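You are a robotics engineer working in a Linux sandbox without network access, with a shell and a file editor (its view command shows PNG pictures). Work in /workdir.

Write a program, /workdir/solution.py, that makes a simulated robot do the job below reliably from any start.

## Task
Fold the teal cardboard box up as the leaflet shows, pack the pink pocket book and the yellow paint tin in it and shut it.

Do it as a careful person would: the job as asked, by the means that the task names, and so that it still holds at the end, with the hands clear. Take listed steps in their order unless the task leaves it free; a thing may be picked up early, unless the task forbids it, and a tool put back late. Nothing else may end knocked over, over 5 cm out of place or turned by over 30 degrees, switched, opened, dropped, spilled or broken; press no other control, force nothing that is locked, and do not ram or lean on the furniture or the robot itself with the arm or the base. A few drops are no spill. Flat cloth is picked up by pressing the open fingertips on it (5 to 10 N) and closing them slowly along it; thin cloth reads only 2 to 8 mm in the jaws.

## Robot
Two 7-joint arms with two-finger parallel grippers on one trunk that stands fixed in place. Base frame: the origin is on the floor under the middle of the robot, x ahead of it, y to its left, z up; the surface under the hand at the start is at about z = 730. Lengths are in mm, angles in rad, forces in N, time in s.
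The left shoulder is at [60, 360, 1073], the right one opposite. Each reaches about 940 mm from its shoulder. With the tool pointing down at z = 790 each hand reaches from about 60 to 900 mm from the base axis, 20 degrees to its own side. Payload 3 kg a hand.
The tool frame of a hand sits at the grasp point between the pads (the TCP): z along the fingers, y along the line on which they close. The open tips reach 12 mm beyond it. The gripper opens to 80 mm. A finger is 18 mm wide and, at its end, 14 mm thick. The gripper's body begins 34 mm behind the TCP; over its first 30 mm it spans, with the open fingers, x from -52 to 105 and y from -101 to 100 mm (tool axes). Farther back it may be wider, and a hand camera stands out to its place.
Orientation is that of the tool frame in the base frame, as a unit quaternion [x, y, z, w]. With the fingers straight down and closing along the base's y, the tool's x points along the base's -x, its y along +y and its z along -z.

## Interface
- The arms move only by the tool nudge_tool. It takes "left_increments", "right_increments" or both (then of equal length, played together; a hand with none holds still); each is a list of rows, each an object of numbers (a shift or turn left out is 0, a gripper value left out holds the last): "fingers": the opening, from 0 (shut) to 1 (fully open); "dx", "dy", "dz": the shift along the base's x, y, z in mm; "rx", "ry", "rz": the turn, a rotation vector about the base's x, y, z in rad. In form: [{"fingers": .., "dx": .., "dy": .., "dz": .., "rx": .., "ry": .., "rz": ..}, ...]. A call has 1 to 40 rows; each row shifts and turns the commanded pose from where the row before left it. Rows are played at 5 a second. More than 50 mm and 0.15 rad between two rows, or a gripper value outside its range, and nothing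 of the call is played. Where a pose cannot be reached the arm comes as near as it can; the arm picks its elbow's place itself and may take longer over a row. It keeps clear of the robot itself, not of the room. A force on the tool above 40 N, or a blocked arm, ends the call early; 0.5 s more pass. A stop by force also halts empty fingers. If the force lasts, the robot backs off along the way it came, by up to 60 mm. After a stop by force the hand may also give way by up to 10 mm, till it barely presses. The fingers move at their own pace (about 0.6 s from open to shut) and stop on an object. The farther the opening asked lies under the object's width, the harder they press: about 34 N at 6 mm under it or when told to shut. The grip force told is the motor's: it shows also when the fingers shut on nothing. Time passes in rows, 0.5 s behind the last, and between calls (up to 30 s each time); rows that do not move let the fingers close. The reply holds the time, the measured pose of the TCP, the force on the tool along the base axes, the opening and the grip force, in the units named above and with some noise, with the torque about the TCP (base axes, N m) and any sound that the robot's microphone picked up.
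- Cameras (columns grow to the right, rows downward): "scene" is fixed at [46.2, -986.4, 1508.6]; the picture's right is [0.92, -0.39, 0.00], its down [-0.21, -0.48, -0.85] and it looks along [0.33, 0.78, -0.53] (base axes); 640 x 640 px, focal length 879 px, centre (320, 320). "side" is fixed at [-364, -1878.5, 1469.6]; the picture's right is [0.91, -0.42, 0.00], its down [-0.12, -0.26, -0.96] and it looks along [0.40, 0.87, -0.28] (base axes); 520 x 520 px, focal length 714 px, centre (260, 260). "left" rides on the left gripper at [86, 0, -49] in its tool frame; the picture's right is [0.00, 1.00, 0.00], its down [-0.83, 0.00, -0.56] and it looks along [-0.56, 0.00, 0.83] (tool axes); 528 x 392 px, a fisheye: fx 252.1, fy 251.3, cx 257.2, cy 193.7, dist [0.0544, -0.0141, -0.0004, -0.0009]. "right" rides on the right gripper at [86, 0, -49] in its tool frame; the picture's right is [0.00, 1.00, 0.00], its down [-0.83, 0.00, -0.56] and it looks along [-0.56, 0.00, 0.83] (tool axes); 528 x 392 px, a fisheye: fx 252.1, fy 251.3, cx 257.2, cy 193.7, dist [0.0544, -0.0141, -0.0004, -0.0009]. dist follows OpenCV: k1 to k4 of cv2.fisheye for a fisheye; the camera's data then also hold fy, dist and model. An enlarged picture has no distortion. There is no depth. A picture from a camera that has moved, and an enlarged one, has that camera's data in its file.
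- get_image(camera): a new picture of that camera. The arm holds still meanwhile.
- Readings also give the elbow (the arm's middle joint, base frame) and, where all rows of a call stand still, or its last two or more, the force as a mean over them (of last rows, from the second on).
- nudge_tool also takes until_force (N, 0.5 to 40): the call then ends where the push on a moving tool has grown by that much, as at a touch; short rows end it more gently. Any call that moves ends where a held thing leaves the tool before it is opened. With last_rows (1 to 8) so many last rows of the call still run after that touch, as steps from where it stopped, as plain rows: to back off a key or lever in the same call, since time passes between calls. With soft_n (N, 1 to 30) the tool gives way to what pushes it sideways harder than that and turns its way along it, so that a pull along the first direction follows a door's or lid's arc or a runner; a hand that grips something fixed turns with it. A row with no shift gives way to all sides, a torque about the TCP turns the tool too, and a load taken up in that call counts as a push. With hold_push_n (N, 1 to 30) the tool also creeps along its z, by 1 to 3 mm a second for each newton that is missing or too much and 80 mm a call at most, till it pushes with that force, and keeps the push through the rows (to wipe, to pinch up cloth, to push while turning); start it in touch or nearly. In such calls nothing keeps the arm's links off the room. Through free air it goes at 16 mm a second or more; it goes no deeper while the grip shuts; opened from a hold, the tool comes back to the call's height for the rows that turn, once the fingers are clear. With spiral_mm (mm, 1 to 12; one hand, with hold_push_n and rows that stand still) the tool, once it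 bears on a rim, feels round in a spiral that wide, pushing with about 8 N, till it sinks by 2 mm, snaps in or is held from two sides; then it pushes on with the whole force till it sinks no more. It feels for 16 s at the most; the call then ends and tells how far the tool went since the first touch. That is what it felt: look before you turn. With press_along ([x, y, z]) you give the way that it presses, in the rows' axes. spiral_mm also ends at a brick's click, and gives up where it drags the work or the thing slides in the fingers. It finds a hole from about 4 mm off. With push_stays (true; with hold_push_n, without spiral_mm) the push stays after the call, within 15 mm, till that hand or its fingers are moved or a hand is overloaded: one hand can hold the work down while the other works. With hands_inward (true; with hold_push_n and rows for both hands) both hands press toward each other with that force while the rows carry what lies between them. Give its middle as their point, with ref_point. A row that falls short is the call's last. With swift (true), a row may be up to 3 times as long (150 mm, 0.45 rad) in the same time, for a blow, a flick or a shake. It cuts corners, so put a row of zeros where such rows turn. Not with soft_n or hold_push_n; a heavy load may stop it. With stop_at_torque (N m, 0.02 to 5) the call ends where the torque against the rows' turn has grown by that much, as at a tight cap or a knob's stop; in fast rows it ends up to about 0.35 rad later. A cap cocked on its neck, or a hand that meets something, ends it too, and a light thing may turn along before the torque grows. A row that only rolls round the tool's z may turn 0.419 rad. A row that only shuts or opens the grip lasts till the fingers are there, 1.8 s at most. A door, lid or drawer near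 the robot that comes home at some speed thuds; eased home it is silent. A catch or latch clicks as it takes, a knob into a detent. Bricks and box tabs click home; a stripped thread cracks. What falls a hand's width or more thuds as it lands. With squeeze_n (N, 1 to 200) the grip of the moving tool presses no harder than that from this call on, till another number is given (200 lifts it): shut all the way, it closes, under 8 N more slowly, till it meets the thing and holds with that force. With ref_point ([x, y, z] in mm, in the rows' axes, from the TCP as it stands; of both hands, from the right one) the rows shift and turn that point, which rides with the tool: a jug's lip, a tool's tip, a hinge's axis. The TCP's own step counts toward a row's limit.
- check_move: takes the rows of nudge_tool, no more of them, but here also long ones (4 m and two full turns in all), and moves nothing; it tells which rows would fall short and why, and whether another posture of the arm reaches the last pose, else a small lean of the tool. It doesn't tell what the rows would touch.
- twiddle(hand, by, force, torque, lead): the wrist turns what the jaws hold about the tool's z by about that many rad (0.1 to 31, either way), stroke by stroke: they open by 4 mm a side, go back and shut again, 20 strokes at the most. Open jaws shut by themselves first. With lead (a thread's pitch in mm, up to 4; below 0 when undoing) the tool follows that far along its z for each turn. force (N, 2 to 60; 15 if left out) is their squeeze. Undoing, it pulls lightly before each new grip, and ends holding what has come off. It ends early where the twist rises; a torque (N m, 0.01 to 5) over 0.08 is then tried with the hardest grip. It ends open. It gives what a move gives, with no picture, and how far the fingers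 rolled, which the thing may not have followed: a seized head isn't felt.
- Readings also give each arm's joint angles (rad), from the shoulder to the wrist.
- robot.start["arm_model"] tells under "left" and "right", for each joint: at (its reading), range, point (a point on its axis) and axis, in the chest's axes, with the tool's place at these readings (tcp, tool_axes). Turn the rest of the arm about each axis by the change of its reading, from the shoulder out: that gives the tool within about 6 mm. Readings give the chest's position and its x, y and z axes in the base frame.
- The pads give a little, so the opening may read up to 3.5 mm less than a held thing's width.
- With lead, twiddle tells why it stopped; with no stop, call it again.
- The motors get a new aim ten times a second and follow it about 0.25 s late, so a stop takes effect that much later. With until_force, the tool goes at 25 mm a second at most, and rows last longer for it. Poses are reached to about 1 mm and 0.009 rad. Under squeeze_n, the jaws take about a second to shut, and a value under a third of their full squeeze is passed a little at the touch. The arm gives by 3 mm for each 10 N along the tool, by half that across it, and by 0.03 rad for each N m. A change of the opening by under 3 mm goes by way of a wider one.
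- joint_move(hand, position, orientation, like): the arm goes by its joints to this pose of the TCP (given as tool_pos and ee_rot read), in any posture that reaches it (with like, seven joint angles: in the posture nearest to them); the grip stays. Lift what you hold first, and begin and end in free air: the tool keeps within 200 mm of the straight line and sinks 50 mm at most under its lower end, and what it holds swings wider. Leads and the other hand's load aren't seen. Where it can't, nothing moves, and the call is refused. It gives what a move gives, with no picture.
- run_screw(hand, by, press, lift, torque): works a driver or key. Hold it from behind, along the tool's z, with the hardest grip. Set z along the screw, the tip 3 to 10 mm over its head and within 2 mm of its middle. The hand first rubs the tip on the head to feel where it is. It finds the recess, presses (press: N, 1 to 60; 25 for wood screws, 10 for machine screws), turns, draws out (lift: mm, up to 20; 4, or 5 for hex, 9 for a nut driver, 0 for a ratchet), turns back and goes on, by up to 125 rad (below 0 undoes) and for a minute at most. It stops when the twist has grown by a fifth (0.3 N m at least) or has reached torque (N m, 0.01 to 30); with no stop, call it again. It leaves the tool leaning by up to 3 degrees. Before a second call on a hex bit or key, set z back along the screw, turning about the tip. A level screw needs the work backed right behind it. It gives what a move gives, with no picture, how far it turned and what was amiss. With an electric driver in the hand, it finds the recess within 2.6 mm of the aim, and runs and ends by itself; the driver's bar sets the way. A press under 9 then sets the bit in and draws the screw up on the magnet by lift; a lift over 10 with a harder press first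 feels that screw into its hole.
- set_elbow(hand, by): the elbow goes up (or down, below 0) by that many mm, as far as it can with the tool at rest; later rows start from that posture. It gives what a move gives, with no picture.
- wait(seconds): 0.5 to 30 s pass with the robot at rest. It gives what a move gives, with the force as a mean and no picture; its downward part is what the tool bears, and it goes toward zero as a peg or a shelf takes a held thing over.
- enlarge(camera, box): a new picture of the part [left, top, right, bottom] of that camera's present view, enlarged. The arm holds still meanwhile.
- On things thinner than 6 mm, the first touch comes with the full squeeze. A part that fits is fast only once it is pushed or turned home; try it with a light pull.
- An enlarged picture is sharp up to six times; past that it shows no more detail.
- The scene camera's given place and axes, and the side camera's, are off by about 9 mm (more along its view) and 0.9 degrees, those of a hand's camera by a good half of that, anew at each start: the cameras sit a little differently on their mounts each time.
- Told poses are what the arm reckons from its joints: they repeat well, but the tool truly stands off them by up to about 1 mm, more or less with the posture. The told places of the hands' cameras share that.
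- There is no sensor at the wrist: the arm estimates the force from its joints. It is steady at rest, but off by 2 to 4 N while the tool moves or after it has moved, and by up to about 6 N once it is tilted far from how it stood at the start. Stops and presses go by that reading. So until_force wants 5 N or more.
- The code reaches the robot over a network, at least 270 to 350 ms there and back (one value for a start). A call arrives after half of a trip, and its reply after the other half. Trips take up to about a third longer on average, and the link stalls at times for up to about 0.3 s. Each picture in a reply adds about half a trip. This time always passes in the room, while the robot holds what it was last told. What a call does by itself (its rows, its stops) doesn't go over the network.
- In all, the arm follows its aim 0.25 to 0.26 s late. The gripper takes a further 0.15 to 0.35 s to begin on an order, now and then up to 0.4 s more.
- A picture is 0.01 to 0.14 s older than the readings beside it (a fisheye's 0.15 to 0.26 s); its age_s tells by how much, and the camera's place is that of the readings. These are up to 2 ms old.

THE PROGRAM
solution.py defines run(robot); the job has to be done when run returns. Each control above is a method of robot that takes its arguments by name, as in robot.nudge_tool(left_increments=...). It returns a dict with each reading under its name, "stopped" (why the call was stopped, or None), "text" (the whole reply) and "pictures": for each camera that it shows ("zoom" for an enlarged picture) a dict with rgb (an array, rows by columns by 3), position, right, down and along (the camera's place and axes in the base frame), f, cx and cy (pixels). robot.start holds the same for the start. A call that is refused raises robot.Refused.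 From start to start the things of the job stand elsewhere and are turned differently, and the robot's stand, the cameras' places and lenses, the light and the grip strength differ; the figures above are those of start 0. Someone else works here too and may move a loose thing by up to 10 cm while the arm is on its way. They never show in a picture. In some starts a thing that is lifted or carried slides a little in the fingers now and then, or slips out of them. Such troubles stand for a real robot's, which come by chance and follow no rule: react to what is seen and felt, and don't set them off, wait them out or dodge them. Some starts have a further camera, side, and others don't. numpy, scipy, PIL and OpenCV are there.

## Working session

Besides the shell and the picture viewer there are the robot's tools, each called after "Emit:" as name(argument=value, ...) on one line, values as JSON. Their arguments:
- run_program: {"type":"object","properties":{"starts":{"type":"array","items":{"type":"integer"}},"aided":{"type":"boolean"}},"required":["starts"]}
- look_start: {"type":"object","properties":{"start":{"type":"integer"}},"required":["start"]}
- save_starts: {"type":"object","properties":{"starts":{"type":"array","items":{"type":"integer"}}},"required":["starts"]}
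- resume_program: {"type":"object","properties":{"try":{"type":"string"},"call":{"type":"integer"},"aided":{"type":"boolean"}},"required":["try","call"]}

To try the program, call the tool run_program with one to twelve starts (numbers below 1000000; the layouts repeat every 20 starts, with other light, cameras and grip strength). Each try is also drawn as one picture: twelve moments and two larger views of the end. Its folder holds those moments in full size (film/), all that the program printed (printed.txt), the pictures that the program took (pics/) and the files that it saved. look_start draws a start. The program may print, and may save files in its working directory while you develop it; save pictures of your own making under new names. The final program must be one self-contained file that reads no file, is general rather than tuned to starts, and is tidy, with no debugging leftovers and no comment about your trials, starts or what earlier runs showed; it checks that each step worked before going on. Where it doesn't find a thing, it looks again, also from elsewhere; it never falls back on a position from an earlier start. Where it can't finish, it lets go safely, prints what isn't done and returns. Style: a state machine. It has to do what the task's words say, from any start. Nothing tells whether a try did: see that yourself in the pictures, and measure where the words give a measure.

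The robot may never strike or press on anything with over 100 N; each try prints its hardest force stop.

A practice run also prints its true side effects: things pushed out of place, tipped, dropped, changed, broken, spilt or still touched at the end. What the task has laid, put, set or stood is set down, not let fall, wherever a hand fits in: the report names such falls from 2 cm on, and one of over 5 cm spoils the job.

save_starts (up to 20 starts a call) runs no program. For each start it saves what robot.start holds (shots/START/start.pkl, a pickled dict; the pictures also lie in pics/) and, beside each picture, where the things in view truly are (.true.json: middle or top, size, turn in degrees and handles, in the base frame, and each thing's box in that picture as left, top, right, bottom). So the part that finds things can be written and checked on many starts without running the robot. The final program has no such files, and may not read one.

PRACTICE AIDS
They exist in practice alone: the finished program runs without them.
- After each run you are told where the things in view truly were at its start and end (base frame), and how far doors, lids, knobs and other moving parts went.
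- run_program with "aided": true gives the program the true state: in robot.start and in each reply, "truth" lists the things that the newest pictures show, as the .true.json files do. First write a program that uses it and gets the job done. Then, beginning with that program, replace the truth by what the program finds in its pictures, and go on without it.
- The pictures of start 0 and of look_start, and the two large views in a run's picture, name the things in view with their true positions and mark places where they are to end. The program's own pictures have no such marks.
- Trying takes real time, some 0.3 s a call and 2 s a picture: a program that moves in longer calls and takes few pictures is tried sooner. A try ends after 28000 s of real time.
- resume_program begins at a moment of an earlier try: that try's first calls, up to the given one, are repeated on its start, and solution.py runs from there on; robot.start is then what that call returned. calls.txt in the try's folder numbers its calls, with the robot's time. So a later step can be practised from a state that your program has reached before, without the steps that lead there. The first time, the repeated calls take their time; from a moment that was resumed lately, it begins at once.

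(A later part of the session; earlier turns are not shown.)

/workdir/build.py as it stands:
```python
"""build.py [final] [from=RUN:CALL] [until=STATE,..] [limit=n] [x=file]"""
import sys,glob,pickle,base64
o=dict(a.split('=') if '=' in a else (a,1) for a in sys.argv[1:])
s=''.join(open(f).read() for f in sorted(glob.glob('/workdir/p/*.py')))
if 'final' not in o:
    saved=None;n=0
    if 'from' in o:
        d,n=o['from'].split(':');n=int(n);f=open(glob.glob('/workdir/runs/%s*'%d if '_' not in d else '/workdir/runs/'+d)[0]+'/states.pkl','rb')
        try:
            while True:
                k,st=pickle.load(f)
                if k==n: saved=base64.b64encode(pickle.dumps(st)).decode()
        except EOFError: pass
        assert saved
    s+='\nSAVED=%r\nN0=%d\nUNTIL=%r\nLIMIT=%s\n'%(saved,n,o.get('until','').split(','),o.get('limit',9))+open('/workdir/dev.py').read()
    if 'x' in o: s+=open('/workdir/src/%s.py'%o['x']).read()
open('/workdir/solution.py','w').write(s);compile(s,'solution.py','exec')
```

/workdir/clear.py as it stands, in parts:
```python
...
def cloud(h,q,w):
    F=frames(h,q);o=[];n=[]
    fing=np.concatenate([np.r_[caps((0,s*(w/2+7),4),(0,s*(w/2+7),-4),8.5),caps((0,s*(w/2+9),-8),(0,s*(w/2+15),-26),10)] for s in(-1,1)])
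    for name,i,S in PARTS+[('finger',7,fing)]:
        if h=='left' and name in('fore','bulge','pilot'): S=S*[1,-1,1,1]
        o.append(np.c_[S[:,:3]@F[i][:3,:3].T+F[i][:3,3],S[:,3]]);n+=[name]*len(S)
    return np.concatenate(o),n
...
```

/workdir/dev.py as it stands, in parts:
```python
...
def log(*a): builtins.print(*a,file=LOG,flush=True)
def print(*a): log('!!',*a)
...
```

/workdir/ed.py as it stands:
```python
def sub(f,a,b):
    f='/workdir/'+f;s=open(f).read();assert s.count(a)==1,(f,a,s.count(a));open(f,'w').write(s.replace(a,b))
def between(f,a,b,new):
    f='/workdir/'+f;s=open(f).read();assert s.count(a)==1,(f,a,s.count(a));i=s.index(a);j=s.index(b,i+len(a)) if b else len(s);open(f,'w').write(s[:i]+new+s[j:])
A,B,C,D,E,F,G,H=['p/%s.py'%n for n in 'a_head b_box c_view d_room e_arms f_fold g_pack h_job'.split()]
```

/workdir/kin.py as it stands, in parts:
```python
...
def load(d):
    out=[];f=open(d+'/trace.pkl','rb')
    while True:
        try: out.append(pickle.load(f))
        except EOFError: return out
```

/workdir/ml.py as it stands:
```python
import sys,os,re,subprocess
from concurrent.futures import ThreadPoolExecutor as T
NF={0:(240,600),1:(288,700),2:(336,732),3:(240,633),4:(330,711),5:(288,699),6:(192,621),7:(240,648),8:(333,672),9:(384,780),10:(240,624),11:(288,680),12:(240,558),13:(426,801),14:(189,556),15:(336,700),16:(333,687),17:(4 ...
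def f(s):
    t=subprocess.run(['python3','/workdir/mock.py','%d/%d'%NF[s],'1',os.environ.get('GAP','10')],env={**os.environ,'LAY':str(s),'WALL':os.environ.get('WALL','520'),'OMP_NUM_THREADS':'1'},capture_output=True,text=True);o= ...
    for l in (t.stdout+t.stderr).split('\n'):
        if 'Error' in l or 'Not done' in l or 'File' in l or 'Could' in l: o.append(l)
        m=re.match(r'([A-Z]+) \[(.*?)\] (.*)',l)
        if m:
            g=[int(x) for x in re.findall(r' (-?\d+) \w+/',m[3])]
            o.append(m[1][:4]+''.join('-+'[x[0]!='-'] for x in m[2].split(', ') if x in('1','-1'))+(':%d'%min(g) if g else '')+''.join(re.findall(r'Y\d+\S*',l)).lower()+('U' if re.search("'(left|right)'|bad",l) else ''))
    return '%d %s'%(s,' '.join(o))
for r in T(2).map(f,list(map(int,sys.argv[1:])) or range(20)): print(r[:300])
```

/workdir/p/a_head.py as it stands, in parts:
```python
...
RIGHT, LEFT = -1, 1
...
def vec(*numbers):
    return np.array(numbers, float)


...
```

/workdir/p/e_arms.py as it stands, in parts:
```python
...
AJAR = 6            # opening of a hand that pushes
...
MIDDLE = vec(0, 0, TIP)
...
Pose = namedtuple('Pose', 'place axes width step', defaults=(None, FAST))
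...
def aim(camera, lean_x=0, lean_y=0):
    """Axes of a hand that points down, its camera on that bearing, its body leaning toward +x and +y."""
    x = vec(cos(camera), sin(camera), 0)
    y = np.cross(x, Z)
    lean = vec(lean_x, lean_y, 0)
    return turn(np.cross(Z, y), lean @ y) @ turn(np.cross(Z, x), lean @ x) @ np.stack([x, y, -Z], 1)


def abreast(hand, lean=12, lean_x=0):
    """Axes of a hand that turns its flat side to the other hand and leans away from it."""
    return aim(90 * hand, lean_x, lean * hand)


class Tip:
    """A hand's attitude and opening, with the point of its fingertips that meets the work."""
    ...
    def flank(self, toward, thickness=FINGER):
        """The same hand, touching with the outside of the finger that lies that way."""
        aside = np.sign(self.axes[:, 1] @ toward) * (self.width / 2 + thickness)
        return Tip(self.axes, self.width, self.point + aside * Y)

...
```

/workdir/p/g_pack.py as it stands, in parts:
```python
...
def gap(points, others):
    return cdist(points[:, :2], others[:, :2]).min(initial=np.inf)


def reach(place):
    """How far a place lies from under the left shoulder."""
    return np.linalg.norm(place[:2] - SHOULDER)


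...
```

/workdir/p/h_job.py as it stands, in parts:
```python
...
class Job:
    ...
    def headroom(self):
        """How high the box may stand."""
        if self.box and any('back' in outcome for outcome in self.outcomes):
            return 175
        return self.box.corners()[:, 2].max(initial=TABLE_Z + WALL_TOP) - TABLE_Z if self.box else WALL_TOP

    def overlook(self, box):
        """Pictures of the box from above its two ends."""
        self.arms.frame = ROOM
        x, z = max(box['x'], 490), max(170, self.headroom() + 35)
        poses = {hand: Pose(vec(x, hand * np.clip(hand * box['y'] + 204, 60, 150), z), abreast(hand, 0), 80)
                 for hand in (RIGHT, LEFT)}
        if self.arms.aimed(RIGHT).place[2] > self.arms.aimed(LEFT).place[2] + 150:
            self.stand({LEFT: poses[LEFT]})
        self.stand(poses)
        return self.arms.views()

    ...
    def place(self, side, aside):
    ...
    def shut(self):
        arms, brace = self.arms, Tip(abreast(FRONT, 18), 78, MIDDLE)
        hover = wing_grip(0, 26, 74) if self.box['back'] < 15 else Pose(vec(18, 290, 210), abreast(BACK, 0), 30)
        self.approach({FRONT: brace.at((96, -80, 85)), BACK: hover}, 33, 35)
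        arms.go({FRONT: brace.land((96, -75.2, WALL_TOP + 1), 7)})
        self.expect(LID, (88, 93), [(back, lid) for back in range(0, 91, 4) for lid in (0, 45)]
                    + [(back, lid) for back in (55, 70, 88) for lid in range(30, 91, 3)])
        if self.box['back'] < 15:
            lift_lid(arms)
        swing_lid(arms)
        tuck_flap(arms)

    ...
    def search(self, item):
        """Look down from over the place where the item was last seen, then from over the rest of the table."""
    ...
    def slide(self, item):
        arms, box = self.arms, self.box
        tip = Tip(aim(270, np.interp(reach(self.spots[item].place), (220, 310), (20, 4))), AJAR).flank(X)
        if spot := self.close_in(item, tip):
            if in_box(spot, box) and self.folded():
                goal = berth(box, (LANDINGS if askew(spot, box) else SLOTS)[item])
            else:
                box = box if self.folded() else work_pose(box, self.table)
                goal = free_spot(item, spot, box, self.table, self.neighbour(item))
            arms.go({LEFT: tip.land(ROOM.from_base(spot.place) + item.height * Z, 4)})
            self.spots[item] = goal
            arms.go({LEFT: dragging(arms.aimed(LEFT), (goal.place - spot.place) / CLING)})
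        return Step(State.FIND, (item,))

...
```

```bash
cd /workdir && cat clear.py mock.py opt.py tmp/o.py; cat kin.py | head -60
```

```text
from kin import *
from scipy.spatial.distance import cdist
def caps(a,b,r,d=12):
    a,b=np.array(a,float),np.array(b,float);n=int(np.linalg.norm(b-a)/d)+2
    return np.c_[np.linspace(a,b,n),np.full(n,r)]
def boxs(lo,hi,r=8):
    ax=[np.linspace(l+r,h-r,max(1,int((h-l-2*r)/9)+2)) for l,h in zip(lo,hi)]
    P=np.stack(np.meshgrid(*ax),-1).reshape(-1,3)
    k=np.zeros(len(P),bool)
    for i in range(3): k|=(P[:,i]==ax[i][0])|(P[:,i]==ax[i][-1])
    return np.c_[P[k],np.full(k.sum(),r)]
PARTS=[('elbow',3,caps((0,0,-60),(0,0,60),60)),('fore',4,np.r_[caps((0,0,-330),(0,0,-190),55),caps((0,40,-170),(0,85,-60),40)]),('bulge',4,caps((0,55,0),(0,85,0),49)),
 ('l6',5,caps((0,0,0),(80,0,0),49)),('wrist',6,caps((0,0,-45),(0,0,75),46)),('pilot',6,caps((0,0,78),(0,60,78),28)),
 ('body',7,np.r_[boxs((-20,-101,-60),(20,101,-34)),boxs((-27,-101,-100),(27,101,-52),14)]),('block',7,boxs((-52,-15,-82),(-25,15,-44))),
 ('cam',7,np.r_[caps((25,0,-85),(85,0,-72),9),caps((91,-4,-67),(91,4,-67),17)])]
def cloud(h,q,w):
    F=frames(h,q);o=[];n=[]
    fing=np.concatenate([np.r_[caps((0,s*(w/2+7),4),(0,s*(w/2+7),-4),8.5),caps((0,s*(w/2+9),-8),(0,s*(w/2+15),-26),10)] for s in(-1,1)])
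    for name,i,S in PARTS+[('finger',7,fing)]:
        if h=='left' and name in('fore','bulge','pilot'): S=S*[1,-1,1,1]
        o.append(np.c_[S[:,:3]@F[i][:3,:3].T+F[i][:3,3],S[:,3]]);n+=[name]*len(S)
    return np.concatenate(o),n
def gap(ql,wl,qr,wr):
    a,na=cloud('left',ql,wl);b,nb=cloud('right',qr,wr)
    D=cdist(a[:,:3],b[:,:3])-a[:,3:]-b[:,3];i,j=np.unravel_index(D.argmin(),D.shape)
    return D[i,j],na[i],nb[j]
if __name__=='__main__':
    import sys
    for d in sys.argv[1:]:
        try: tr=load(d)
        except Exception: continue
        o=[(*gap(r['left_joint angles'],r['left_width'],r['right_joint angles'],r['right_width']),i+1,'other arm' in r['text'],bool(r['stopped'])) for i,(n,k,r) in enumerate(tr) if 'left_width' in r]
        if o: print(d,'min %.0f %s %s call %d'%min(o)[:4],['%.0f %s %s c%d %s'%(*x[:4],'guard' if x[4] else 'stop') for x in o if x[4] or x[5]][:4])
"""dry run of the job with ideal perception: Python errors, reach and arm gaps. mock.py x0 mirror [gap]"""
import sys,os,pickle,glob,numpy as np
sys.path.insert(0,'/workdir')
import kin,clear
from scipy.spatial.transform import Rotation as Rot
for f in sorted(glob.glob('/workdir/p/*.py')): exec(compile(open(f).read(),f,'exec'))
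near,foot=map(float,sys.argv[1].split('/'));x0=near+160;mir=int(sys.argv[2]);GAP=float(sys.argv[3]) if len(sys.argv)>3 else 12
st=pickle.load(open('/workdir/shots/16/start.pkl','rb'))
WALL=float(os.environ.get('WALL',545))
class R:
    class Refused(Exception): pass
    def __init__(s): s.start=st;s.s={k:v for k,v in st.items() if k!='pictures'};s.s.update(text='',stopped=None);s.t=0;s.n=0;s.out=[]
    def nudge_tool(s,**k):
        n=max(len(k.get(h+'_increments',[])) for h in('left','right'));best=(999,);s.n+=1;bad=set()
        for i in range(n):
            for h in('left','right'):
                if h+'_increments' not in k: continue
                w=k[h+'_increments'][i];d=[w[a] for a in('dx','dy','dz')];r=[w[a] for a in('rx','ry','rz')]
                assert np.linalg.norm(d)<50 and np.linalg.norm(r)<.15
                s.s[h+'_tool_pos']=np.array(s.s[h+'_tool_pos'])+d
                Q=Rot.from_rotvec(r)*Rot.from_quat(s.s[h+'_ee_rot']);s.s[h+'_ee_rot']=Q.as_quat()
                s.s[h+'_width']=80*w['fingers'] or s.shut
                s.s[h+'_joint angles'],e=kin.ik(h,s.s[h+'_joint angles'],s.s[h+'_tool_pos'],Q.as_matrix())
                if e>1e-3:
                    q=s.s[h+'_joint angles'];s.s[h+'_joint angles'],e=kin.ik(h,q,s.s[h+'_tool_pos'],Q.as_matrix(),W=1.*(np.minimum(q-kin.LO,kin.HI-q)>1e-3))
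                if e>2e-3: bad.add(h)
                if h=='left' and (i%3==2 or i==n-1) and clear.cloud(h,s.s[h+'_joint angles'],80)[0][:,1::2].sum(1).max()>WALL: bad.add('elbow');s.ymax=max(getattr(s,'ymax',0),clear.cloud(h,s.s[h+'_joint angles'],80)[0][:,1::2].sum(1).max())
            if i%2 or i==n-1:
                c,nn=clear.cloud('right',s.s['right_joint angles'],80);dd=np.hypot(np.maximum(0,near+205-c[:,0]),np.maximum(0,c[:,1]+340))-c[:,3]+14*(np.array(nn)=='fore')
                if dd.min()<8: s.shelf=min(getattr(s,'shelf',0) or (99,),(dd.min(),nn[dd.argmin()],s.n))
            if i%3==2 or i==n-1: best=min(best,clear.gap(s.s['left_joint angles'],s.s['left_width'],s.s['right_joint angles'],s.s['right_width'])+(i+1,n))
        if bad: s.out.append('c%d %s unreachable'%(s.n,bad))
        if best[0]<GAP and not {best[1],best[2]}<={'body','block'}: s.out.append('c%d %.0f %s/%s @%d/%d'%(s.n,*best))
        s.t+=.9+.2*n
        return dict(s.s)
    def joint_move(s,hand,position,orientation,like):
        h=hand;s.s[h+'_tool_pos']=np.array(position);s.s[h+'_ee_rot']=orientation;s.t+=2
        s.s[h+'_joint angles'],e=kin.ik(h,like,position,Rot.from_quat(orientation).as_matrix())
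        if e>2e-3 or np.abs(s.s[h+'_joint angles']-like).max()>.2: s.out.append('JM %s bad'%h)
        g=clear.gap(s.s['left_joint angles'],s.s['left_width'],s.s['right_joint angles'],s.s['right_width'])
        if g[0]<max(GAP,12) and GAP>-99: s.out.append('JM %s %.0f %s/%s'%(h,*g))
        if os.environ.get('V'): s.out.append('%s%s'%(h[0],np.round(like,1)))
        return dict(s.s)
    def wait(s,seconds): s.t+=seconds;return dict(s.s)
r=R();r.prev='';job=Job(r);r.shut=3
job.box=Box({'x':x0+30,'y':0,'yaw':20 if mir>0 else 160});job.table=Table(near,foot,-310,542,np.array([[foot,y,730] for y in range(-150,200,10)]))
job.spots={BOOK:Spot(vec(x0-20,465,730),-47,True),TIN:Spot(vec(x0+110,350,730),100,True)}
Arms.view=lambda s,h:None
def fit_box(views,box,*a,**k): return box,1
def stray_card(*a): return 0
def likeliest(v,b): return b[0]
def locate(v,item,*a): return job.spots[item]
def search_box(v,b,y): return b
_p=Crease.pick;Crease.pick=lambda s,**k:_p(s,**k) or True
if os.environ.get('LAY'):
    import json;T={}
    for f in glob.glob('/workdir/shots/%s/pics/*.true.json'%os.environ['LAY']):
        d=json.load(open(f));T.update({t['name']:t for t in (d if isinstance(d,list) else d.get('things',d))})
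    job.spots={i:Spot(vec(*T[n]['centre'][:2],730),T[n]['yaw'],True) for i,n in((BOOK,'pink pocket book'),(TIN,'yellow paint tin'))}
    b=T['teal cardboard box'];job.box=Box({'x':b['centre'][0],'y':b['centre'][1],'yaw':b['yaw']})
if os.environ.get('NOPACK'):
    job.packed={BOOK,TIN};job.spots={i:berth(job.box,SLOTS[i]) for i in job.packed};in_the_way=lambda *a:False;in_box=lambda *a:True
def wrapped(state):
    f=getattr(job,state.name.lower())
    def g(*a):
        r.n=0;r.out=[];r.shut=a[0].width if state.name=='CARRY' else 3
        if state.name=='LATCH': job.arms.clicks=2
        o=f(*a)
        if getattr(r,'ymax',0): r.out.append('Y%.0f'%r.ymax);r.ymax=0
        if getattr(r,'shelf',0): r.out.append('Y0[%.0f,%s,c%d]'%r.shelf);r.shelf=0
        nm='I'+r.prev if state.name=='INSPECT' else state.name;r.prev=state.name
        if r.out: print(nm,[getattr(x,'name',x) for x in a],'; '.join(r.out))
        return o
    setattr(job,state.name.lower(),g)
for state in State:
    if state is not State.DONE: wrapped(state)
if os.environ.get('SS'): SPLAY_BY_SHELF=(0,1),(float(os.environ['SS']),)*2
if os.environ.get('FLIP'): job.box=job.box.changed({'yaw':job.box['yaw']+180})
job.run();print('%.0f s'%r.t,sum(job.attempts.values()),'steps')
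"""for one layout: per step, margins against the splays of the two arms -> tmp/opt_N.pkl"""
import sys,os
LAY=int(sys.argv[1]);ONLY=sys.argv[2] if len(sys.argv)>2 else None
exec(open('/workdir/ml.py').read().split('def f')[0].split('\n')[2])
os.environ['LAY']=str(LAY);os.environ['NOPACK']='1';sys.argv=['','%d/%d'%NF[LAY],'1','-999']
src=open('/workdir/mock.py').read();exec(src[:src.index('def wrapped')])
from scipy.spatial.distance import cdist as cd
PATH=[];STEPS=[]
def nudge(**k):
    s=r;n=max(len(k.get(h+'_increments',[])) for h in('left','right'))
    for i in range(n):
        for h in('left','right'):
            if h+'_increments' not in k: continue
            w=k[h+'_increments'][i];s.s[h+'_tool_pos']=np.array(s.s[h+'_tool_pos'])+[w[a] for a in('dx','dy','dz')]
            s.s[h+'_ee_rot']=(Rot.from_rotvec([w[a] for a in('rx','ry','rz')])*Rot.from_quat(s.s[h+'_ee_rot'])).as_quat();s.s[h+'_width']=80*w['fingers'] or s.shut
        if not PATH or i==n-1 or max(np.linalg.norm(np.subtract(s.s[h+'_tool_pos'],PATH[-1][h+'_tool_pos']))+150*np.linalg.norm(np.subtract(s.s[h+'_ee_rot'],PATH[-1][h+'_ee_rot'])) for h in('left','right'))>22: PATH.append(dict(s.s))
    return dict(s.s)
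r.nudge_tool=nudge;Arms.splay=lambda *a:None
def wrapped(state):
    f=getattr(job,state.name.lower())
    def g(*a):
        global PATH
        if state.name not in('INSPECT','SURVEY'): PATH=[dict(r.s)];STEPS.append((state.name+(''.join('-+'[x>0] for x in a[:1]) if state.name in('EAR','WING') else ''),PATH))
        if state.name=='LATCH': job.arms.clicks=2
        return f(*a)
    setattr(job,state.name.lower(),g)
for state in State:
    if state is not State.DONE: wrapped(state)
import io,contextlib
with contextlib.redirect_stdout(io.StringIO()): job.run()
def pose(s,h): return np.array(s[h+'_tool_pos']),Rot.from_quat(s[h+'_ee_rot']).as_matrix()
K=np.array([n in('fore','bulge','l6','wrist','pilot') for n in clear.cloud('left',np.zeros(7),0)[1]])
FORE=np.array(clear.cloud('left',np.zeros(7),0)[1])=='fore';GR=[22,26,30,34,38,42,46,50];OUT=[]
def track(h,t,P):
    p,R=pose(P[0],h);q=posture(st['arm_model'][h],Pose(p-1073*Z,R),t);C=[];e=0;m=9
    for s in P:
        q,e2=kin.ik(h,q,*pose(s,h),it=10)
        if e2>1e-3: q,e2=kin.ik(h,q,*pose(s,h),W=1.*(np.minimum(q-kin.LO,kin.HI-q)>1e-3),it=15)
        e=max(e,e2);m=min(m,np.minimum(q-kin.LO,kin.HI-q).min());C.append(clear.cloud(h,q,s[h+'_width'])[0])
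    c=np.concatenate(C)
    room=535-(c[:,1]+c[:,3]).max() if h=='left' else (np.hypot(np.maximum(0,near+205-c[:,0]),np.maximum(0,c[:,1]+340))-c[:,3]+14*np.tile(FORE,len(C))).min()+7
    return C,room,-1 if e>2e-3 else m
def gp(a,b): return min((cd(a[K,:3],b[:,:3])-a[K,3:]-b[:,3]).min(),(cd(a[~K,:3],b[K,:3])-a[~K,3:]-b[K,3]).min())
for name,P in STEPS:
    if ONLY and name not in ONLY.split(','): continue
    L=[track('left',g,P) for g in GR];Rr=[track('right',g,P) for g in GR]
    OUT.append((name,np.array([[min(map(gp,l[0],x[0])) for x in Rr] for l in L]),*[np.array([x[i] for x in S]) for S in(L,Rr) for i in(1,2)]))
pickle.dump(OUT,open('/workdir/tmp/opt_%d.pkl'%(LAY+100*bool(os.environ.get('FLIP'))),'wb'))
import pickle,numpy as np,sys
np.set_printoptions(precision=2,suppress=True,linewidth=200)
for s in sys.argv[1:]:
    for n,g,lr,lm,rr,rm in pickle.load(open('/workdir/tmp/opt_%s.pkl'%s,'rb')): print(s,n,'gap(l30,34,38;r30..46)',*g[2:5,2:7].round().astype(int).tolist(),'wall',lr[2:5].round(),'shelf',rr[2:7].round(),'lim',lm[3].round(2),rm[4].round(2))
import numpy as np,pickle
from scipy.spatial.transform import Rotation as Rot
np.set_printoptions(precision=2,suppress=True,linewidth=200)
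A=[0,0,0,82.5,-82.5,0,88];D=[333,0,316,0,384,0,0];AL=np.array([0,-1,1,1,-1,1,1])*np.pi/2
LO=np.array([-2.862,-1.728,-2.862,.105,-2.862,-.576,-3.648]);HI=np.array([2.862,1.728,2.862,3.037,2.862,3.124,2.077])
def std(h,q):
    s=1 if h=='right' else -1
    return np.array([s*q[0],q[1],s*q[2],-q[3],s*q[4],np.pi-q[5],s*q[6]])
def frames(h,q):
    T=np.eye(4);T[:3,3]=(60,-360 if h=='right' else 360,740);out=[]
    for a,d,al,t in zip(A,D,AL,std(h,q)):
        ca,sa,c,s=np.cos(al),np.sin(al),np.cos(t),np.sin(t)
        T=T@np.array([[c,-s,0,a],[s*ca,c*ca,-sa,-d*sa],[s*sa,c*sa,ca,d*ca],[0,0,0,1]]);out.append(T)
    out.append(T@np.array([[-1,0,0,0],[0,-1,0,0],[0,0,1,207],[0,0,0,1.]]))
    return out
def ik(h,q,p,R,it=30,W=np.ones(7)):
    q=np.array(q,float);s=1 if h=='right' else -1;sg=np.array([s,1,s,-1,s,-1,s])
    for _ in range(it):
        F=frames(h,q);T=F[-1]
        e=np.r_[(p-T[:3,3])/1000,Rot.from_matrix(R@T[:3,:3].T).as_rotvec()]
        if np.abs(e).max()<1e-4:break
        J=np.array([np.r_[np.cross(f[:3,2],T[:3,3]-f[:3,3])/1000,f[:3,2]] for f in F[:7]]).T*sg*W
        q=np.clip(q+W*(J.T@np.linalg.solve(J@J.T+1e-5*np.eye(6),e)),LO,HI)
    return q,np.abs(e).max()
def load(d):
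    out=[];f=open(d+'/trace.pkl','rb')
    while True:
        try: out.append(pickle.load(f))
        except EOFError: return out
```

```bash
cd /workdir && cat > tmp/t21.py <<'E'
import kin,clear,numpy as np,sys,re,glob
from scipy.spatial.distance import cdist
np.set_printoptions(precision=2,suppress=True)
for d in sorted(sum((glob.glob('/workdir/runs/%s*'%a) for a in sys.argv[1:]),[])):
    L=open(d+'/log.txt').read()
    S=[(int(m[1]),m[2][:4]+''.join('-+'[x[0]!='-'] for x in re.findall(r'-?\b1\b',m[3]))) for m in re.finditer(r'^== (\d+) t=\d+ (\w+)(.*)',L,re.M)];o={}
    for n,k,r in kin.load(d):
        if 'left_width' not in r or n=='get_image': continue
        s=[x for x in S if x[0]<r['n']][-1]
        if s[1][:4]!='WING': continue
        a,na=clear.cloud('left',r['left_joint angles'],r['left_width']);b,nb=clear.cloud('right',r['right_joint angles'],r['right_width'])
        D=cdist(a[:,:3],b[:,:3])-a[:,3:]-b[:,3];i,j=np.unravel_index(D.argmin(),D.shape)
        o[s]=min(o.get(s,(99,)),(round(D[i,j]),na[i],nb[j],a[i,:3].astype(int).tolist(),b[j,:3].astype(int).tolist(),'GUARD'*('other arm' in r['text'])))
    print(d[-11:],*['%s %s'%(s[1],' '.join(map(str,v))) for s,v in o.items()],sep=' | ')
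E
python3 tmp/t21.py 081 082
```

```text
081_start22 | WING- 37 body block [453, 2, 812] [430, -51, 819]  | WING+ 5 block body [529, -78, 816] [528, -105, 813] 
081_start23 | WING- 38 body block [384, -3, 812] [364, -59, 819]  | WING+ 7 block body [463, -79, 816] [463, -108, 812] 
081_start26 | WING- 30 bulge bulge [235, 55, 986] [296, -49, 945]  | WING+ 10 body block [412, 111, 813] [411, 79, 816] 
081_start34 | WING- 20 bulge bulge [238, 47, 987] [290, -49, 944]  | WING+ 8 body block [384, 102, 812] [384, 72, 816] 
081_start35 | WING- 35 body block [454, 1, 812] [434, -52, 818]  | WING+ 4 block body [533, -77, 815] [534, -103, 814] 
081_start38 | WING- 36 block body [333, 55, 818] [353, 1, 812]  | WING+ 7 body block [437, 109, 813] [437, 80, 816] 
082_start38 | WING- -4 bulge bulge [289, 30, 989] [319, -47, 945]  | WING+ 9 body block [434, 109, 814] [435, 79, 817] 
082_start40 | WING- 19 bulge bulge [325, 83, 938] [277, -16, 974]  | WING+ -2 bulge bulge [387, 39, 990] [335, -41, 975]  | WING+ 7 block body [445, -69, 813] [442, -98, 813] 
082_start41 | WING- 9 bulge bulge [330, 40, 989] [388, -39, 948]  | WING+ 5 body block [507, 104, 813] [507, 77, 817] 
082_start44 | WING- 24 bulge bulge [345, 56, 985] [415, -36, 948]  | WING+ 6 body block [531, 105, 813] [530, 77, 816] 
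082_start45 | WING- 7 bulge bulge [336, 45, 989] [388, -35, 947]  | WING+ 8 body block [504, 112, 813] [503, 82, 814] 
082_start47 | WING- -3 bulge bulge [306, 32, 988] [340, -44, 945]  | WING+ 8 body block [463, 108, 813] [463, 78, 815] 
082_start49 | WING- 24 bulge bulge [421, 63, 942] [371, -38, 987]  | WING+ 4 bulge bulge [464, 29, 981] [408, -54, 971] 
082_start53 | WING- 57 wrist bulge [476, 122, 922] [508, -23, 951]  | WING- 36 block body [521, 53, 821] [540, 0, 812]  | WING+ 5 body block [621, 103, 814] [622, 76, 817] 
```

```bash
cd /workdir && cat > mg.py <<'E'
"""real margins per kind of step: arm gap (without hands) / wall / shelf"""
import kin,clear,numpy as np,sys,re,glob
from scipy.spatial.distance import cdist
N=np.array(clear.cloud('left',np.zeros(7),0)[1]);K=np.isin(N,('fore','bulge','l6','wrist','pilot'))
def gp(a,b): return min((cdist(a[K,:3],b[:,:3])-a[K,3:]-b[:,3]).min(),(cdist(a[~K,:3],b[K,:3])-a[~K,3:]-b[K,3]).min())
for d in sorted(sum((glob.glob('/workdir/runs/%s*'%a) for a in sys.argv[1:]),[])):
    L=open(d+'/log.txt').read();m=re.search(r'table \[ *([\d.]+)',L)
    if not m: continue
    near=float(m[1]);lid='L' if abs(float(re.search(r'ya=(\S+?)[ (]',L)[1]))<90 else 'R'
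    S=[(int(m[1]),m[2][:3]+''.join('-+'[x[0]!='-'] for x in re.findall(r'-?\b1\b',m[3]))[:m[2]in('WING','EAR')]) for m in re.finditer(r'^== (\d+) t=\d+ (\w+)(.*)',L,re.M) if m[2]!='INSPECT'];o={}
    for n,k,r in kin.load(d):
        if 'left_width' not in r or n=='get_image': continue
        s=[x for x in S if x[0]<r['n']][-1][1]
        a=clear.cloud('left',r['left_joint angles'],r['left_width'])[0];c=clear.cloud('right',r['right_joint angles'],r['right_width'])[0]
        v=gp(a,c),541-(a[:,1]+a[:,3]).max(),(np.hypot(np.maximum(0,near+205-c[:,0]),np.maximum(0,c[:,1]+340))-c[:,3]+14*(N=='fore')).min()+8
        o[s]=np.minimum(o.get(s,999),v)
    print(d[-11:].replace('_start',' '),lid,int(near),*['%s:%s'%(s,''.join('%s%.0f'%x for x in zip('gws',v) if x[1]<30 or s[:3]=='WIN')) for s,v in o.items() if min(v)<30 or s[:3]=='WIN'])
E
python3 mg.py 081 082
```

```text
081 22 R 336 SID:g23 ROL:g12 WIN-:g68w77s102 WIN+:g32w76s104 FLA:g18 SHU:w23
081 23 R 240 PLA:s15 SID:g23 ROL:g11 WIN-:g55w76s79 WIN+:g33w75s89 FLA:g17 SHU:w28
081 26 L 189 PLA:g27 SID:g24 ROL:g11s29 WIN-:g30w80s42 WIN+:g36w75s35 FLA:g14 FIN:g25 SLI:w1 SHU:s8
081 34 L 189 SID:g25 ROL:g8s23 WIN-:g20w79s44 WIN+:g34w76s45 FLA:g16 FIN:g25 SLI:w26 SHU:s9
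081 35 R 336 SUR:g26 SID:g23 ROL:g11 WIN-:g67w78s101 WIN+:g31w76s103 FLA:g18 SHU:w20
081 38 L 240 SID:g24 ROL:g11 WIN-:g61w79s79 WIN+:g33w82s69 FLA:g18
082 38 L 240 SID:g23 ROL:g11 WIN-:g-4w143s78 WIN+:g10w137s67 FLA:g17 FIN:g28 SLI:w20 CAR:w22
082 40 R 240 PLA:s30 SID:g24 ROL:g11 WIN-:g19w79s170 WIN+:g-2w69s90 FLA:g17
082 41 L 288 FIN:g21 SID:g23 ROL:g11 WIN-:g9w145s90 WIN+:g6w139s90 FLA:g19 SHU:s30
082 44 L 333 FIN:g16 SID:g24 ROL:g11 WIN-:g24w141s99 WIN+:g7w127s100 FLA:g17 CAR:w28
082 45 L 288 FIN:g20 SLI:w20 SID:g25 ROL:g11 WIN-:g7w146s90 WIN+:g10w120s89 FLA:g20 SHU:s29
082 47 L 240 SID:g23 ROL:g12 WIN-:g-3w145s70 WIN+:g15w130s60 FLA:g19 FIN:g24 CAR:w23 SHU:s24
082 49 R 339 SID:g24 ROL:g13 WIN-:g24w78s179 WIN+:g4w52s137 FLA:g17 SHU:w21
082 53 L 432 SID:g23 ROL:g12 WIN-:g54w98s104 WIN+:g19w85s108 FLA:g19 FIN:g25 CAR:w30 SLI:w21
```

```bash
cd /workdir && cat > tmp/e.py <<'E'
from ed import *
sub(H,"""        x, z = max(box['x'], 490), max(170, self.headroom() + 35)
        poses = {hand: Pose(vec(x, hand * np.clip(hand * box['y'] + 204, 60, 150), z), abreast(hand, 0), 80)
                 for hand in (RIGHT, LEFT)}
""","""        x, z = max(box['x'], 490), max(170, self.headroom() + 35)
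        ys = {hand: np.clip(hand * box['y'] + 204, 60, 150) if self.tops['flap'] else 150 for hand in (RIGHT, LEFT)}
        poses = {hand: Pose(vec(x, hand * y, z), abreast(hand, 0), 80) for hand, y in ys.items()}
""")
sub(H,'"""Pictures of the box from above its two ends."""','"""Pictures of the box from above its two ends, near enough not to see a raised flap edge on."""')
sub(H,"""        arms, box = self.arms, self.box
        tip = Tip(aim(270, np.interp(reach(self.spots[item].place), (220, 310), (20, 4))), AJAR).flank(X)
""","""        arms, box, place = self.arms, self.box, self.spots[item].place
        lean, off_wall = np.interp(reach(place), (220, 310), (20, 4)), np.clip(place[1] + 70 - self.table.left, 0, 21)
        tip = Tip(aim(270, lean), AJAR, MIDDLE - off_wall * X).flank(X)
""")
E
python3 tmp/e.py; grep -h "^   table" runs/08[12]*/log.txt | cut -c1-40 | sort | uniq; for l in 6 14 0 9; do python3 opt.py $l SHUT & done; wait; cat > tmp/o2.py <<'E'
import pickle,numpy as np,sys
np.set_printoptions(precision=2,suppress=True,linewidth=200)
for s in sys.argv[1:]:
    for n,g,lr,lm,rr,rm in pickle.load(open('/workdir/tmp/opt_%s.pkl'%s,'rb')): print(s,n,'gap(l30,34;r22..38)',*g[2:4,:5].round().astype(int).tolist(),'wall',lr[2:4].round(),'shelf',rr[:5].round(),'lim',lm[3].round(2),rm[:5].round(2))
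E
python3 tmp/o2.py 6 14 0 9
```

```text
   table [ 189.   552.2 -309.   543. ] g
   table [ 189.  630. -306.  543.] goal 
   table [ 240.   598.8 -306.   543. ] g
   table [ 240.   599.5 -309.   543. ] g
   table [ 240.  603. -312.  540.] goal 
   table [ 240.  636. -309.  540.] goal 
   table [ 240.  645. -309.  540.] goal 
   table [ 288.  696. -312.  537.] goal 
   table [ 288.  699. -312.  540.] goal 
   table [ 333.  721. -312.  549.] goal 
   table [ 336.  705. -309.  543.] goal 
   table [ 336.  735. -315.  537.] goal 
   table [ 339.  798. -309.  546.] goal 
   table [ 432.  804. -312.  540.] goal 
6 SHUT gap(l30,34;r22..38) [-63, -63, -43, -14, 16] [6, 2, 8, 19, 44] wall [40. 84.] shelf [40. 40. 40. 15. -0.] lim 0.02 [0.22 0.2  0.16 0.13 0.14]
14 SHUT gap(l30,34;r22..38) [-67, -70, -48, -19, 11] [6, 2, 8, 19, 44] wall [34. 84.] shelf [40. 40. 40. 14. -1.] lim 0.01 [0.21 0.19 0.16 0.12 0.13]
0 SHUT gap(l30,34;r22..38) [6, -54, -17, 6, 6] [22, -24, 11, 22, 22] wall [56. 15.] shelf [26. 38. 38. 38. 38.] lim 0.17 [0.   0.05 0.05 0.05 0.05]
9 SHUT gap(l30,34;r22..38) [-23, -6, 9, 9, 9] [-4, 13, 26, 26, 26] wall [37.  8.] shelf [23. 23. 23. 23. 23.] lim 0.65 [0.48 0.48 0.48 0.49 0.5 ]
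```

```bash
cd /workdir && cat > tmp/e.py <<'E'
from ed import *
sub(H,"BACK: hover}, 33, 35)","BACK: hover}, 34 + self.box.mirror, 34 - self.box.mirror)")
E
python3 tmp/e.py; python3 ml.py 2>&1 | cut -c1-220 | tr '\n' ';'; python3 build.py limit=4
```

```text
0 ;1 ;2 EAR+-y521 SHUTy524;3 SHUTy0[-1,cam,c5];4 ;5 ;6 ROLLy0[3,l6,c7] IROLy0[3,fore,c2];7 ;8 ;9 SHUTy520;10 CARRy521;11 ;12 ;13 SLIDy520;14 EAR--:10 ROLLy0[3,l6,c7] IROLy0[-4,fore,c2];15 SHUTy523;16 ;17 ;18 SLIDy521;19 ;
```

Emit:
run_program(starts=[60,63,66,67,68,70,71,72,74,76,77,79], aided=true)

```text
start 60: the program ran to its end; ended at 846 s after 332 calls; force stops 0; side effects: none; picture: runs/083_start60/film.png
truly, at the start (base frame, mm): teal cardboard box middle [433.0, -8.0, 731.0], turned -170.0 degrees; pink pocket book middle [385.0, 450.0, 740.0], turned -47.0 degrees; teal cardboard box inside top [433.0, -9.0, 733.0], turned -170.0 degrees; yellow paint tin middle [509.0, 322.0, 739.0], turned 170.0 degrees; box leaflet middle [696.0, 101.0, 863.0], turned -89.0 degrees; teal cardboard box left back ear middle [554.0, -88.0, 731.0], turned to 0.0 degrees (shut 90.0, open 0.0); teal cardboard box left side middle [537.0, 11.0, 731.0], turned to -0.0 degrees (shut 90.0, open 0.0); teal cardboard box left lid wing middle [562.0, -187.0, 731.0], turned to 0.0 degrees (shut 90.0, open 0.0); teal cardboard box left front ear middle [519.0, 112.0, 731.0], turned to -0.0 degrees (shut 90.0, open 0.0); teal cardboard box back wall middle [451.0, -107.0, 731.0], turned to -0.0 degrees (shut 90.0, open 0.0); teal cardboard box lid middle [467.0, -201.0, 731.0], turned to 0.0 degrees (shut 90.0, open 0.0); teal cardboard box front wall middle [416.0, 92.0, 731.0], turned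 to -0.0 degrees (shut 90.0, open 0.0); teal cardboard box wall top middle [411.0, 118.0, 731.0], turned to -0.0 degrees (shut 90.0, open 0.0); teal cardboard box inner wall middle [406.0, 145.0, 731.0], turned to 0.0 degrees (shut 90.0, open 0.0); teal cardboard box lid flap middle [483.0, -291.0, 731.0], turned to 0.0 degrees (shut 90.0, open 0.0); brown sample album middle [629.0, -412.0, 1096.0], turned -90.0 degrees
truly, at the end (base frame, mm): teal cardboard box middle [374.0, 55.0, 731.0], turned 180.0 degrees; pink pocket book middle [375.0, 81.0, 743.0], turned -1.0 degrees; teal cardboard box inside top [374.0, 53.0, 733.0], turned 180.0 degrees; teal cardboard box left front ear middle [427.0, 128.0, 756.0], turned to 89.6 degrees (shut 90.0, open 0.0); teal cardboard box wall top middle [375.0, 128.0, 780.0], turned to 86.3 degrees (shut 90.0, open 0.0); teal cardboard box left lid wing middle [450.0, 50.0, 759.0], turned to 93.7 degrees (shut 90.0, open 0.0); teal cardboard box left side middle [456.0, 54.0, 756.0], turned to 89.5 degrees (shut 90.0, open 0.0); teal cardboard box front wall middle [375.0, 132.0, 756.0], turned to 89.4 degrees (shut 90.0, open 0.0); teal cardboard box inner wall middle [375.0, 125.0, 756.0], turned to 92.8 degrees (shut 90.0, open 0.0); teal cardboard box lid flap middle [375.0, 120.0, 756.0], turned to 85.8 degrees (shut 90.0, open 0.0); teal cardboard box lid middle [374.0, 48.0, 778.0], turned to 93.9 degrees (shut 90.0, open 0.0); teal cardboard box left back ear middle [428.0, -19.0, 756.0], turned to 89.4 degrees (shut 90.0, open 0.0); box leaflet middle [696.0, 101.0, 863.0], turned -89.0 degrees; teal cardboard box right front ear middle [322.0, 129.0, 756.0], turned to 89.6 degrees (shut 90.0, open 0.0); teal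 cardboard box back wall middle [374.0, -23.0, 756.0], turned to 87.5 degrees (shut 90.0, open 0.0); teal cardboard box right lid wing middle [298.0, 51.0, 759.0], turned to 91.9 degrees (shut 90.0, open 0.0)
truly, parts that move: teal cardboard box left back ear turns from 90 (shut) to 0 (open) degrees: 0 at the start, -19.9 to 90.1 on the way, 89.4 at the end; teal cardboard box left side turns from 90 (shut) to 0 (open) degrees: -0 at the start, -0 to 144.9 on the way, 89.5 at the end; teal cardboard box left lid wing turns from 90 (shut) to 0 (open) degrees: 0 at the start, 0 to 159 on the way, 93.7 at the end; teal cardboard box left front ear turns from 90 (shut) to 0 (open) degrees: -0 at the start, -19.5 to 91.9 on the way, 89.6 at the end; teal cardboard box back wall turns from 90 (shut) to 0 (open) degrees: -0 at the start, -0.2 to 90.6 on the way, 87.5 at the end; teal cardboard box lid turns from 90 (shut) to 0 (open) degrees: 0 at the start, -0.9 to 93.9 on the way, 93.9 at the end; teal cardboard box front wall turns from 90 (shut) to 0 (open) degrees: -0 at the start, -0 to 90.6 on the way, 89.4 at the end; teal cardboard box wall top turns from 90 (shut) to 0 (open) degrees: -0 at the start, -0 to 98.3 on the way, 86.3 at the end

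start 63: the program ran to its end; ended at 747 s after 306 calls; force stops 0; side effects: none; picture: runs/083_start63/film.png
truly, at the start (base frame, mm): teal cardboard box middle [469.0, 57.0, 731.0], turned -166.0 degrees; pink pocket book middle [351.0, 377.0, 740.0], turned 121.0 degrees; teal cardboard box inside top [470.0, 56.0, 733.0], turned -166.0 degrees; yellow paint tin middle [537.0, 371.0, 739.0], turned 111.0 degrees; teal cardboard box back wall middle [493.0, -41.0, 731.0], turned to -0.0 degrees (shut 90.0, open 0.0); teal cardboard box left side middle [572.0, 82.0, 731.0], turned to -0.0 degrees (shut 90.0, open 0.0); teal cardboard box front wall middle [446.0, 155.0, 731.0], turned to -0.0 degrees (shut 90.0, open 0.0); teal cardboard box right side middle [367.0, 32.0, 731.0], turned to -0.0 degrees (shut 90.0, open 0.0); teal cardboard box left back ear middle [596.0, -15.0, 731.0], turned to 0.0 degrees (shut 90.0, open 0.0); teal cardboard box wall top middle [439.0, 182.0, 731.0], turned to -0.0 degrees (shut 90.0, open 0.0); teal cardboard box left front ear middle [548.0, 182.0, 731.0], turned to -0.0 degrees (shut 90.0, open 0.0); teal cardboard box right back ear middle [391.0, -65.0, 731.0], turned to 0.0 degrees (shut 90.0, open 0.0); teal cardboard box right front ear middle [343.0, 132.0, 731.0], turned to -0.0 degrees (shut 90.0, open 0.0); teal cardboard box inner wall middle [433.0, 208.0, 731.0], turned to 0.0 degrees (shut 90.0, open 0.0); teal cardboard box lid middle [516.0, -133.0, 731.0], turned to 0.0 degrees (shut 90.0, open 0.0); box leaflet middle [742.0, 148.0, 863.0], turned -94.0 degrees
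truly, at the end (base frame, mm): teal cardboard box middle [412.0, 53.0, 731.0], turned 180.0 degrees; pink pocket book middle [411.0, 83.0, 743.0], turned 180.0 degrees; teal cardboard box inside top [412.0, 51.0, 733.0], turned 180.0 degrees; yellow paint tin middle [412.0, 8.0, 742.0], turned -179.0 degrees; teal cardboard box wall top middle [412.0, 126.0, 780.0], turned to 86.8 degrees (shut 90.0, open 0.0); teal cardboard box left front ear middle [465.0, 126.0, 756.0], turned to 89.6 degrees (shut 90.0, open 0.0); teal cardboard box front wall middle [412.0, 130.0, 756.0], turned to 89.4 degrees (shut 90.0, open 0.0); teal cardboard box inner wall middle [412.0, 123.0, 756.0], turned to 92.3 degrees (shut 90.0, open 0.0); teal cardboard box lid flap middle [412.0, 118.0, 756.0], turned to 85.8 degrees (shut 90.0, open 0.0); teal cardboard box left lid wing middle [488.0, 48.0, 759.0], turned to 93.9 degrees (shut 90.0, open 0.0); teal cardboard box lid middle [412.0, 46.0, 778.0], turned to 93.9 degrees (shut 90.0, open 0.0); teal cardboard box left side middle [494.0, 53.0, 756.0], turned to 89.5 degrees (shut 90.0, open 0.0); teal cardboard box left back ear middle [466.0, -21.0, 756.0], turned to 89.4 degrees (shut 90.0, open 0.0); teal cardboard box right front ear middle [360.0, 126.0, 756.0], turned to 89.6 degrees (shut 90.0, open 0.0); teal cardboard box back wall middle [412.0, -25.0, 756.0], turned to 87.5 degrees (shut 90.0, open 0.0); teal cardboard box right lid wing middle [336.0, 49.0, 759.0], turned to 91.7 degrees (shut 90.0, open 0.0)
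truly, parts that move: teal cardboard box back wall turns from 90 (shut) to 0 (open) degrees: -0 at the start, -0.2 to 90.6 on the way, 87.5 at the end; teal cardboard box left side turns from 90 (shut) to 0 (open) degrees: -0 at the start, -0 to 143.9 on the way, 89.5 at the end; teal cardboard box front wall turns from 90 (shut) to 0 (open) degrees: -0 at the start, -0.1 to 90.5 on the way, 89.4 at the end; teal cardboard box right side turns from 90 (shut) to 0 (open) degrees: -0 at the start, -0 to 142.9 on the way, 89.5 at the end; teal cardboard box left back ear turns from 90 (shut) to 0 (open) degrees: 0 at the start, -17.4 to 90.1 on the way, 89.4 at the end; teal cardboard box wall top turns from 90 (shut) to 0 (open) degrees: -0 at the start, -0 to 97.9 on the way, 86.8 at the end; teal cardboard box left front ear turns from 90 (shut) to 0 (open) degrees: -0 at the start, -17.1 to 90 on the way, 89.6 at the end; teal cardboard box right back ear turns from 90 (shut) to 0 (open) degrees: 0 at the start, -14.3 to 90.1 on the way, 89.4 at the end

start 66: the program ran to its end; ended at 756 s after 299 calls; force stops 0; side effects: none; picture: runs/083_start66/film.png
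truly, at the start (base frame, mm): teal cardboard box middle [429.0, -12.0, 731.0], turned 5.0 degrees; pink pocket book middle [390.0, 406.0, 740.0], turned 140.0 degrees; teal cardboard box inside top [429.0, -11.0, 733.0], turned 5.0 degrees; yellow paint tin middle [521.0, 395.0, 739.0], turned -83.0 degrees; teal cardboard box lid flap middle [404.0, 274.0, 731.0], turned to 0.0 degrees (shut 90.0, open 0.0); teal cardboard box front wall middle [438.0, -113.0, 731.0], turned to -0.0 degrees (shut 90.0, open 0.0); teal cardboard box right front ear middle [543.0, -105.0, 731.0], turned to -0.0 degrees (shut 90.0, open 0.0); teal cardboard box right side middle [534.0, -3.0, 731.0], turned to -0.0 degrees (shut 90.0, open 0.0); teal cardboard box wall top middle [440.0, -140.0, 731.0], turned to -0.0 degrees (shut 90.0, open 0.0); teal cardboard box inner wall middle [443.0, -167.0, 731.0], turned to 0.0 degrees (shut 90.0, open 0.0); teal cardboard box back wall middle [420.0, 88.0, 731.0], turned to -0.0 degrees (shut 90.0, open 0.0); teal cardboard box left front ear middle [333.0, -124.0, 731.0], turned to -0.0 degrees (shut 90.0, open 0.0); teal cardboard box left side middle [324.0, -22.0, 731.0], turned to -0.0 degrees (shut 90.0, open 0.0); teal cardboard box right back ear middle [525.0, 97.0, 731.0], turned to 0.0 degrees (shut 90.0, open 0.0); teal cardboard box lid middle [412.0, 183.0, 731.0], turned to 0.0 degrees (shut 90.0, open 0.0); teal cardboard box right lid wing middle [506.0, 195.0, 731.0], turned to 0.0 degrees (shut 90.0, open 0.0)
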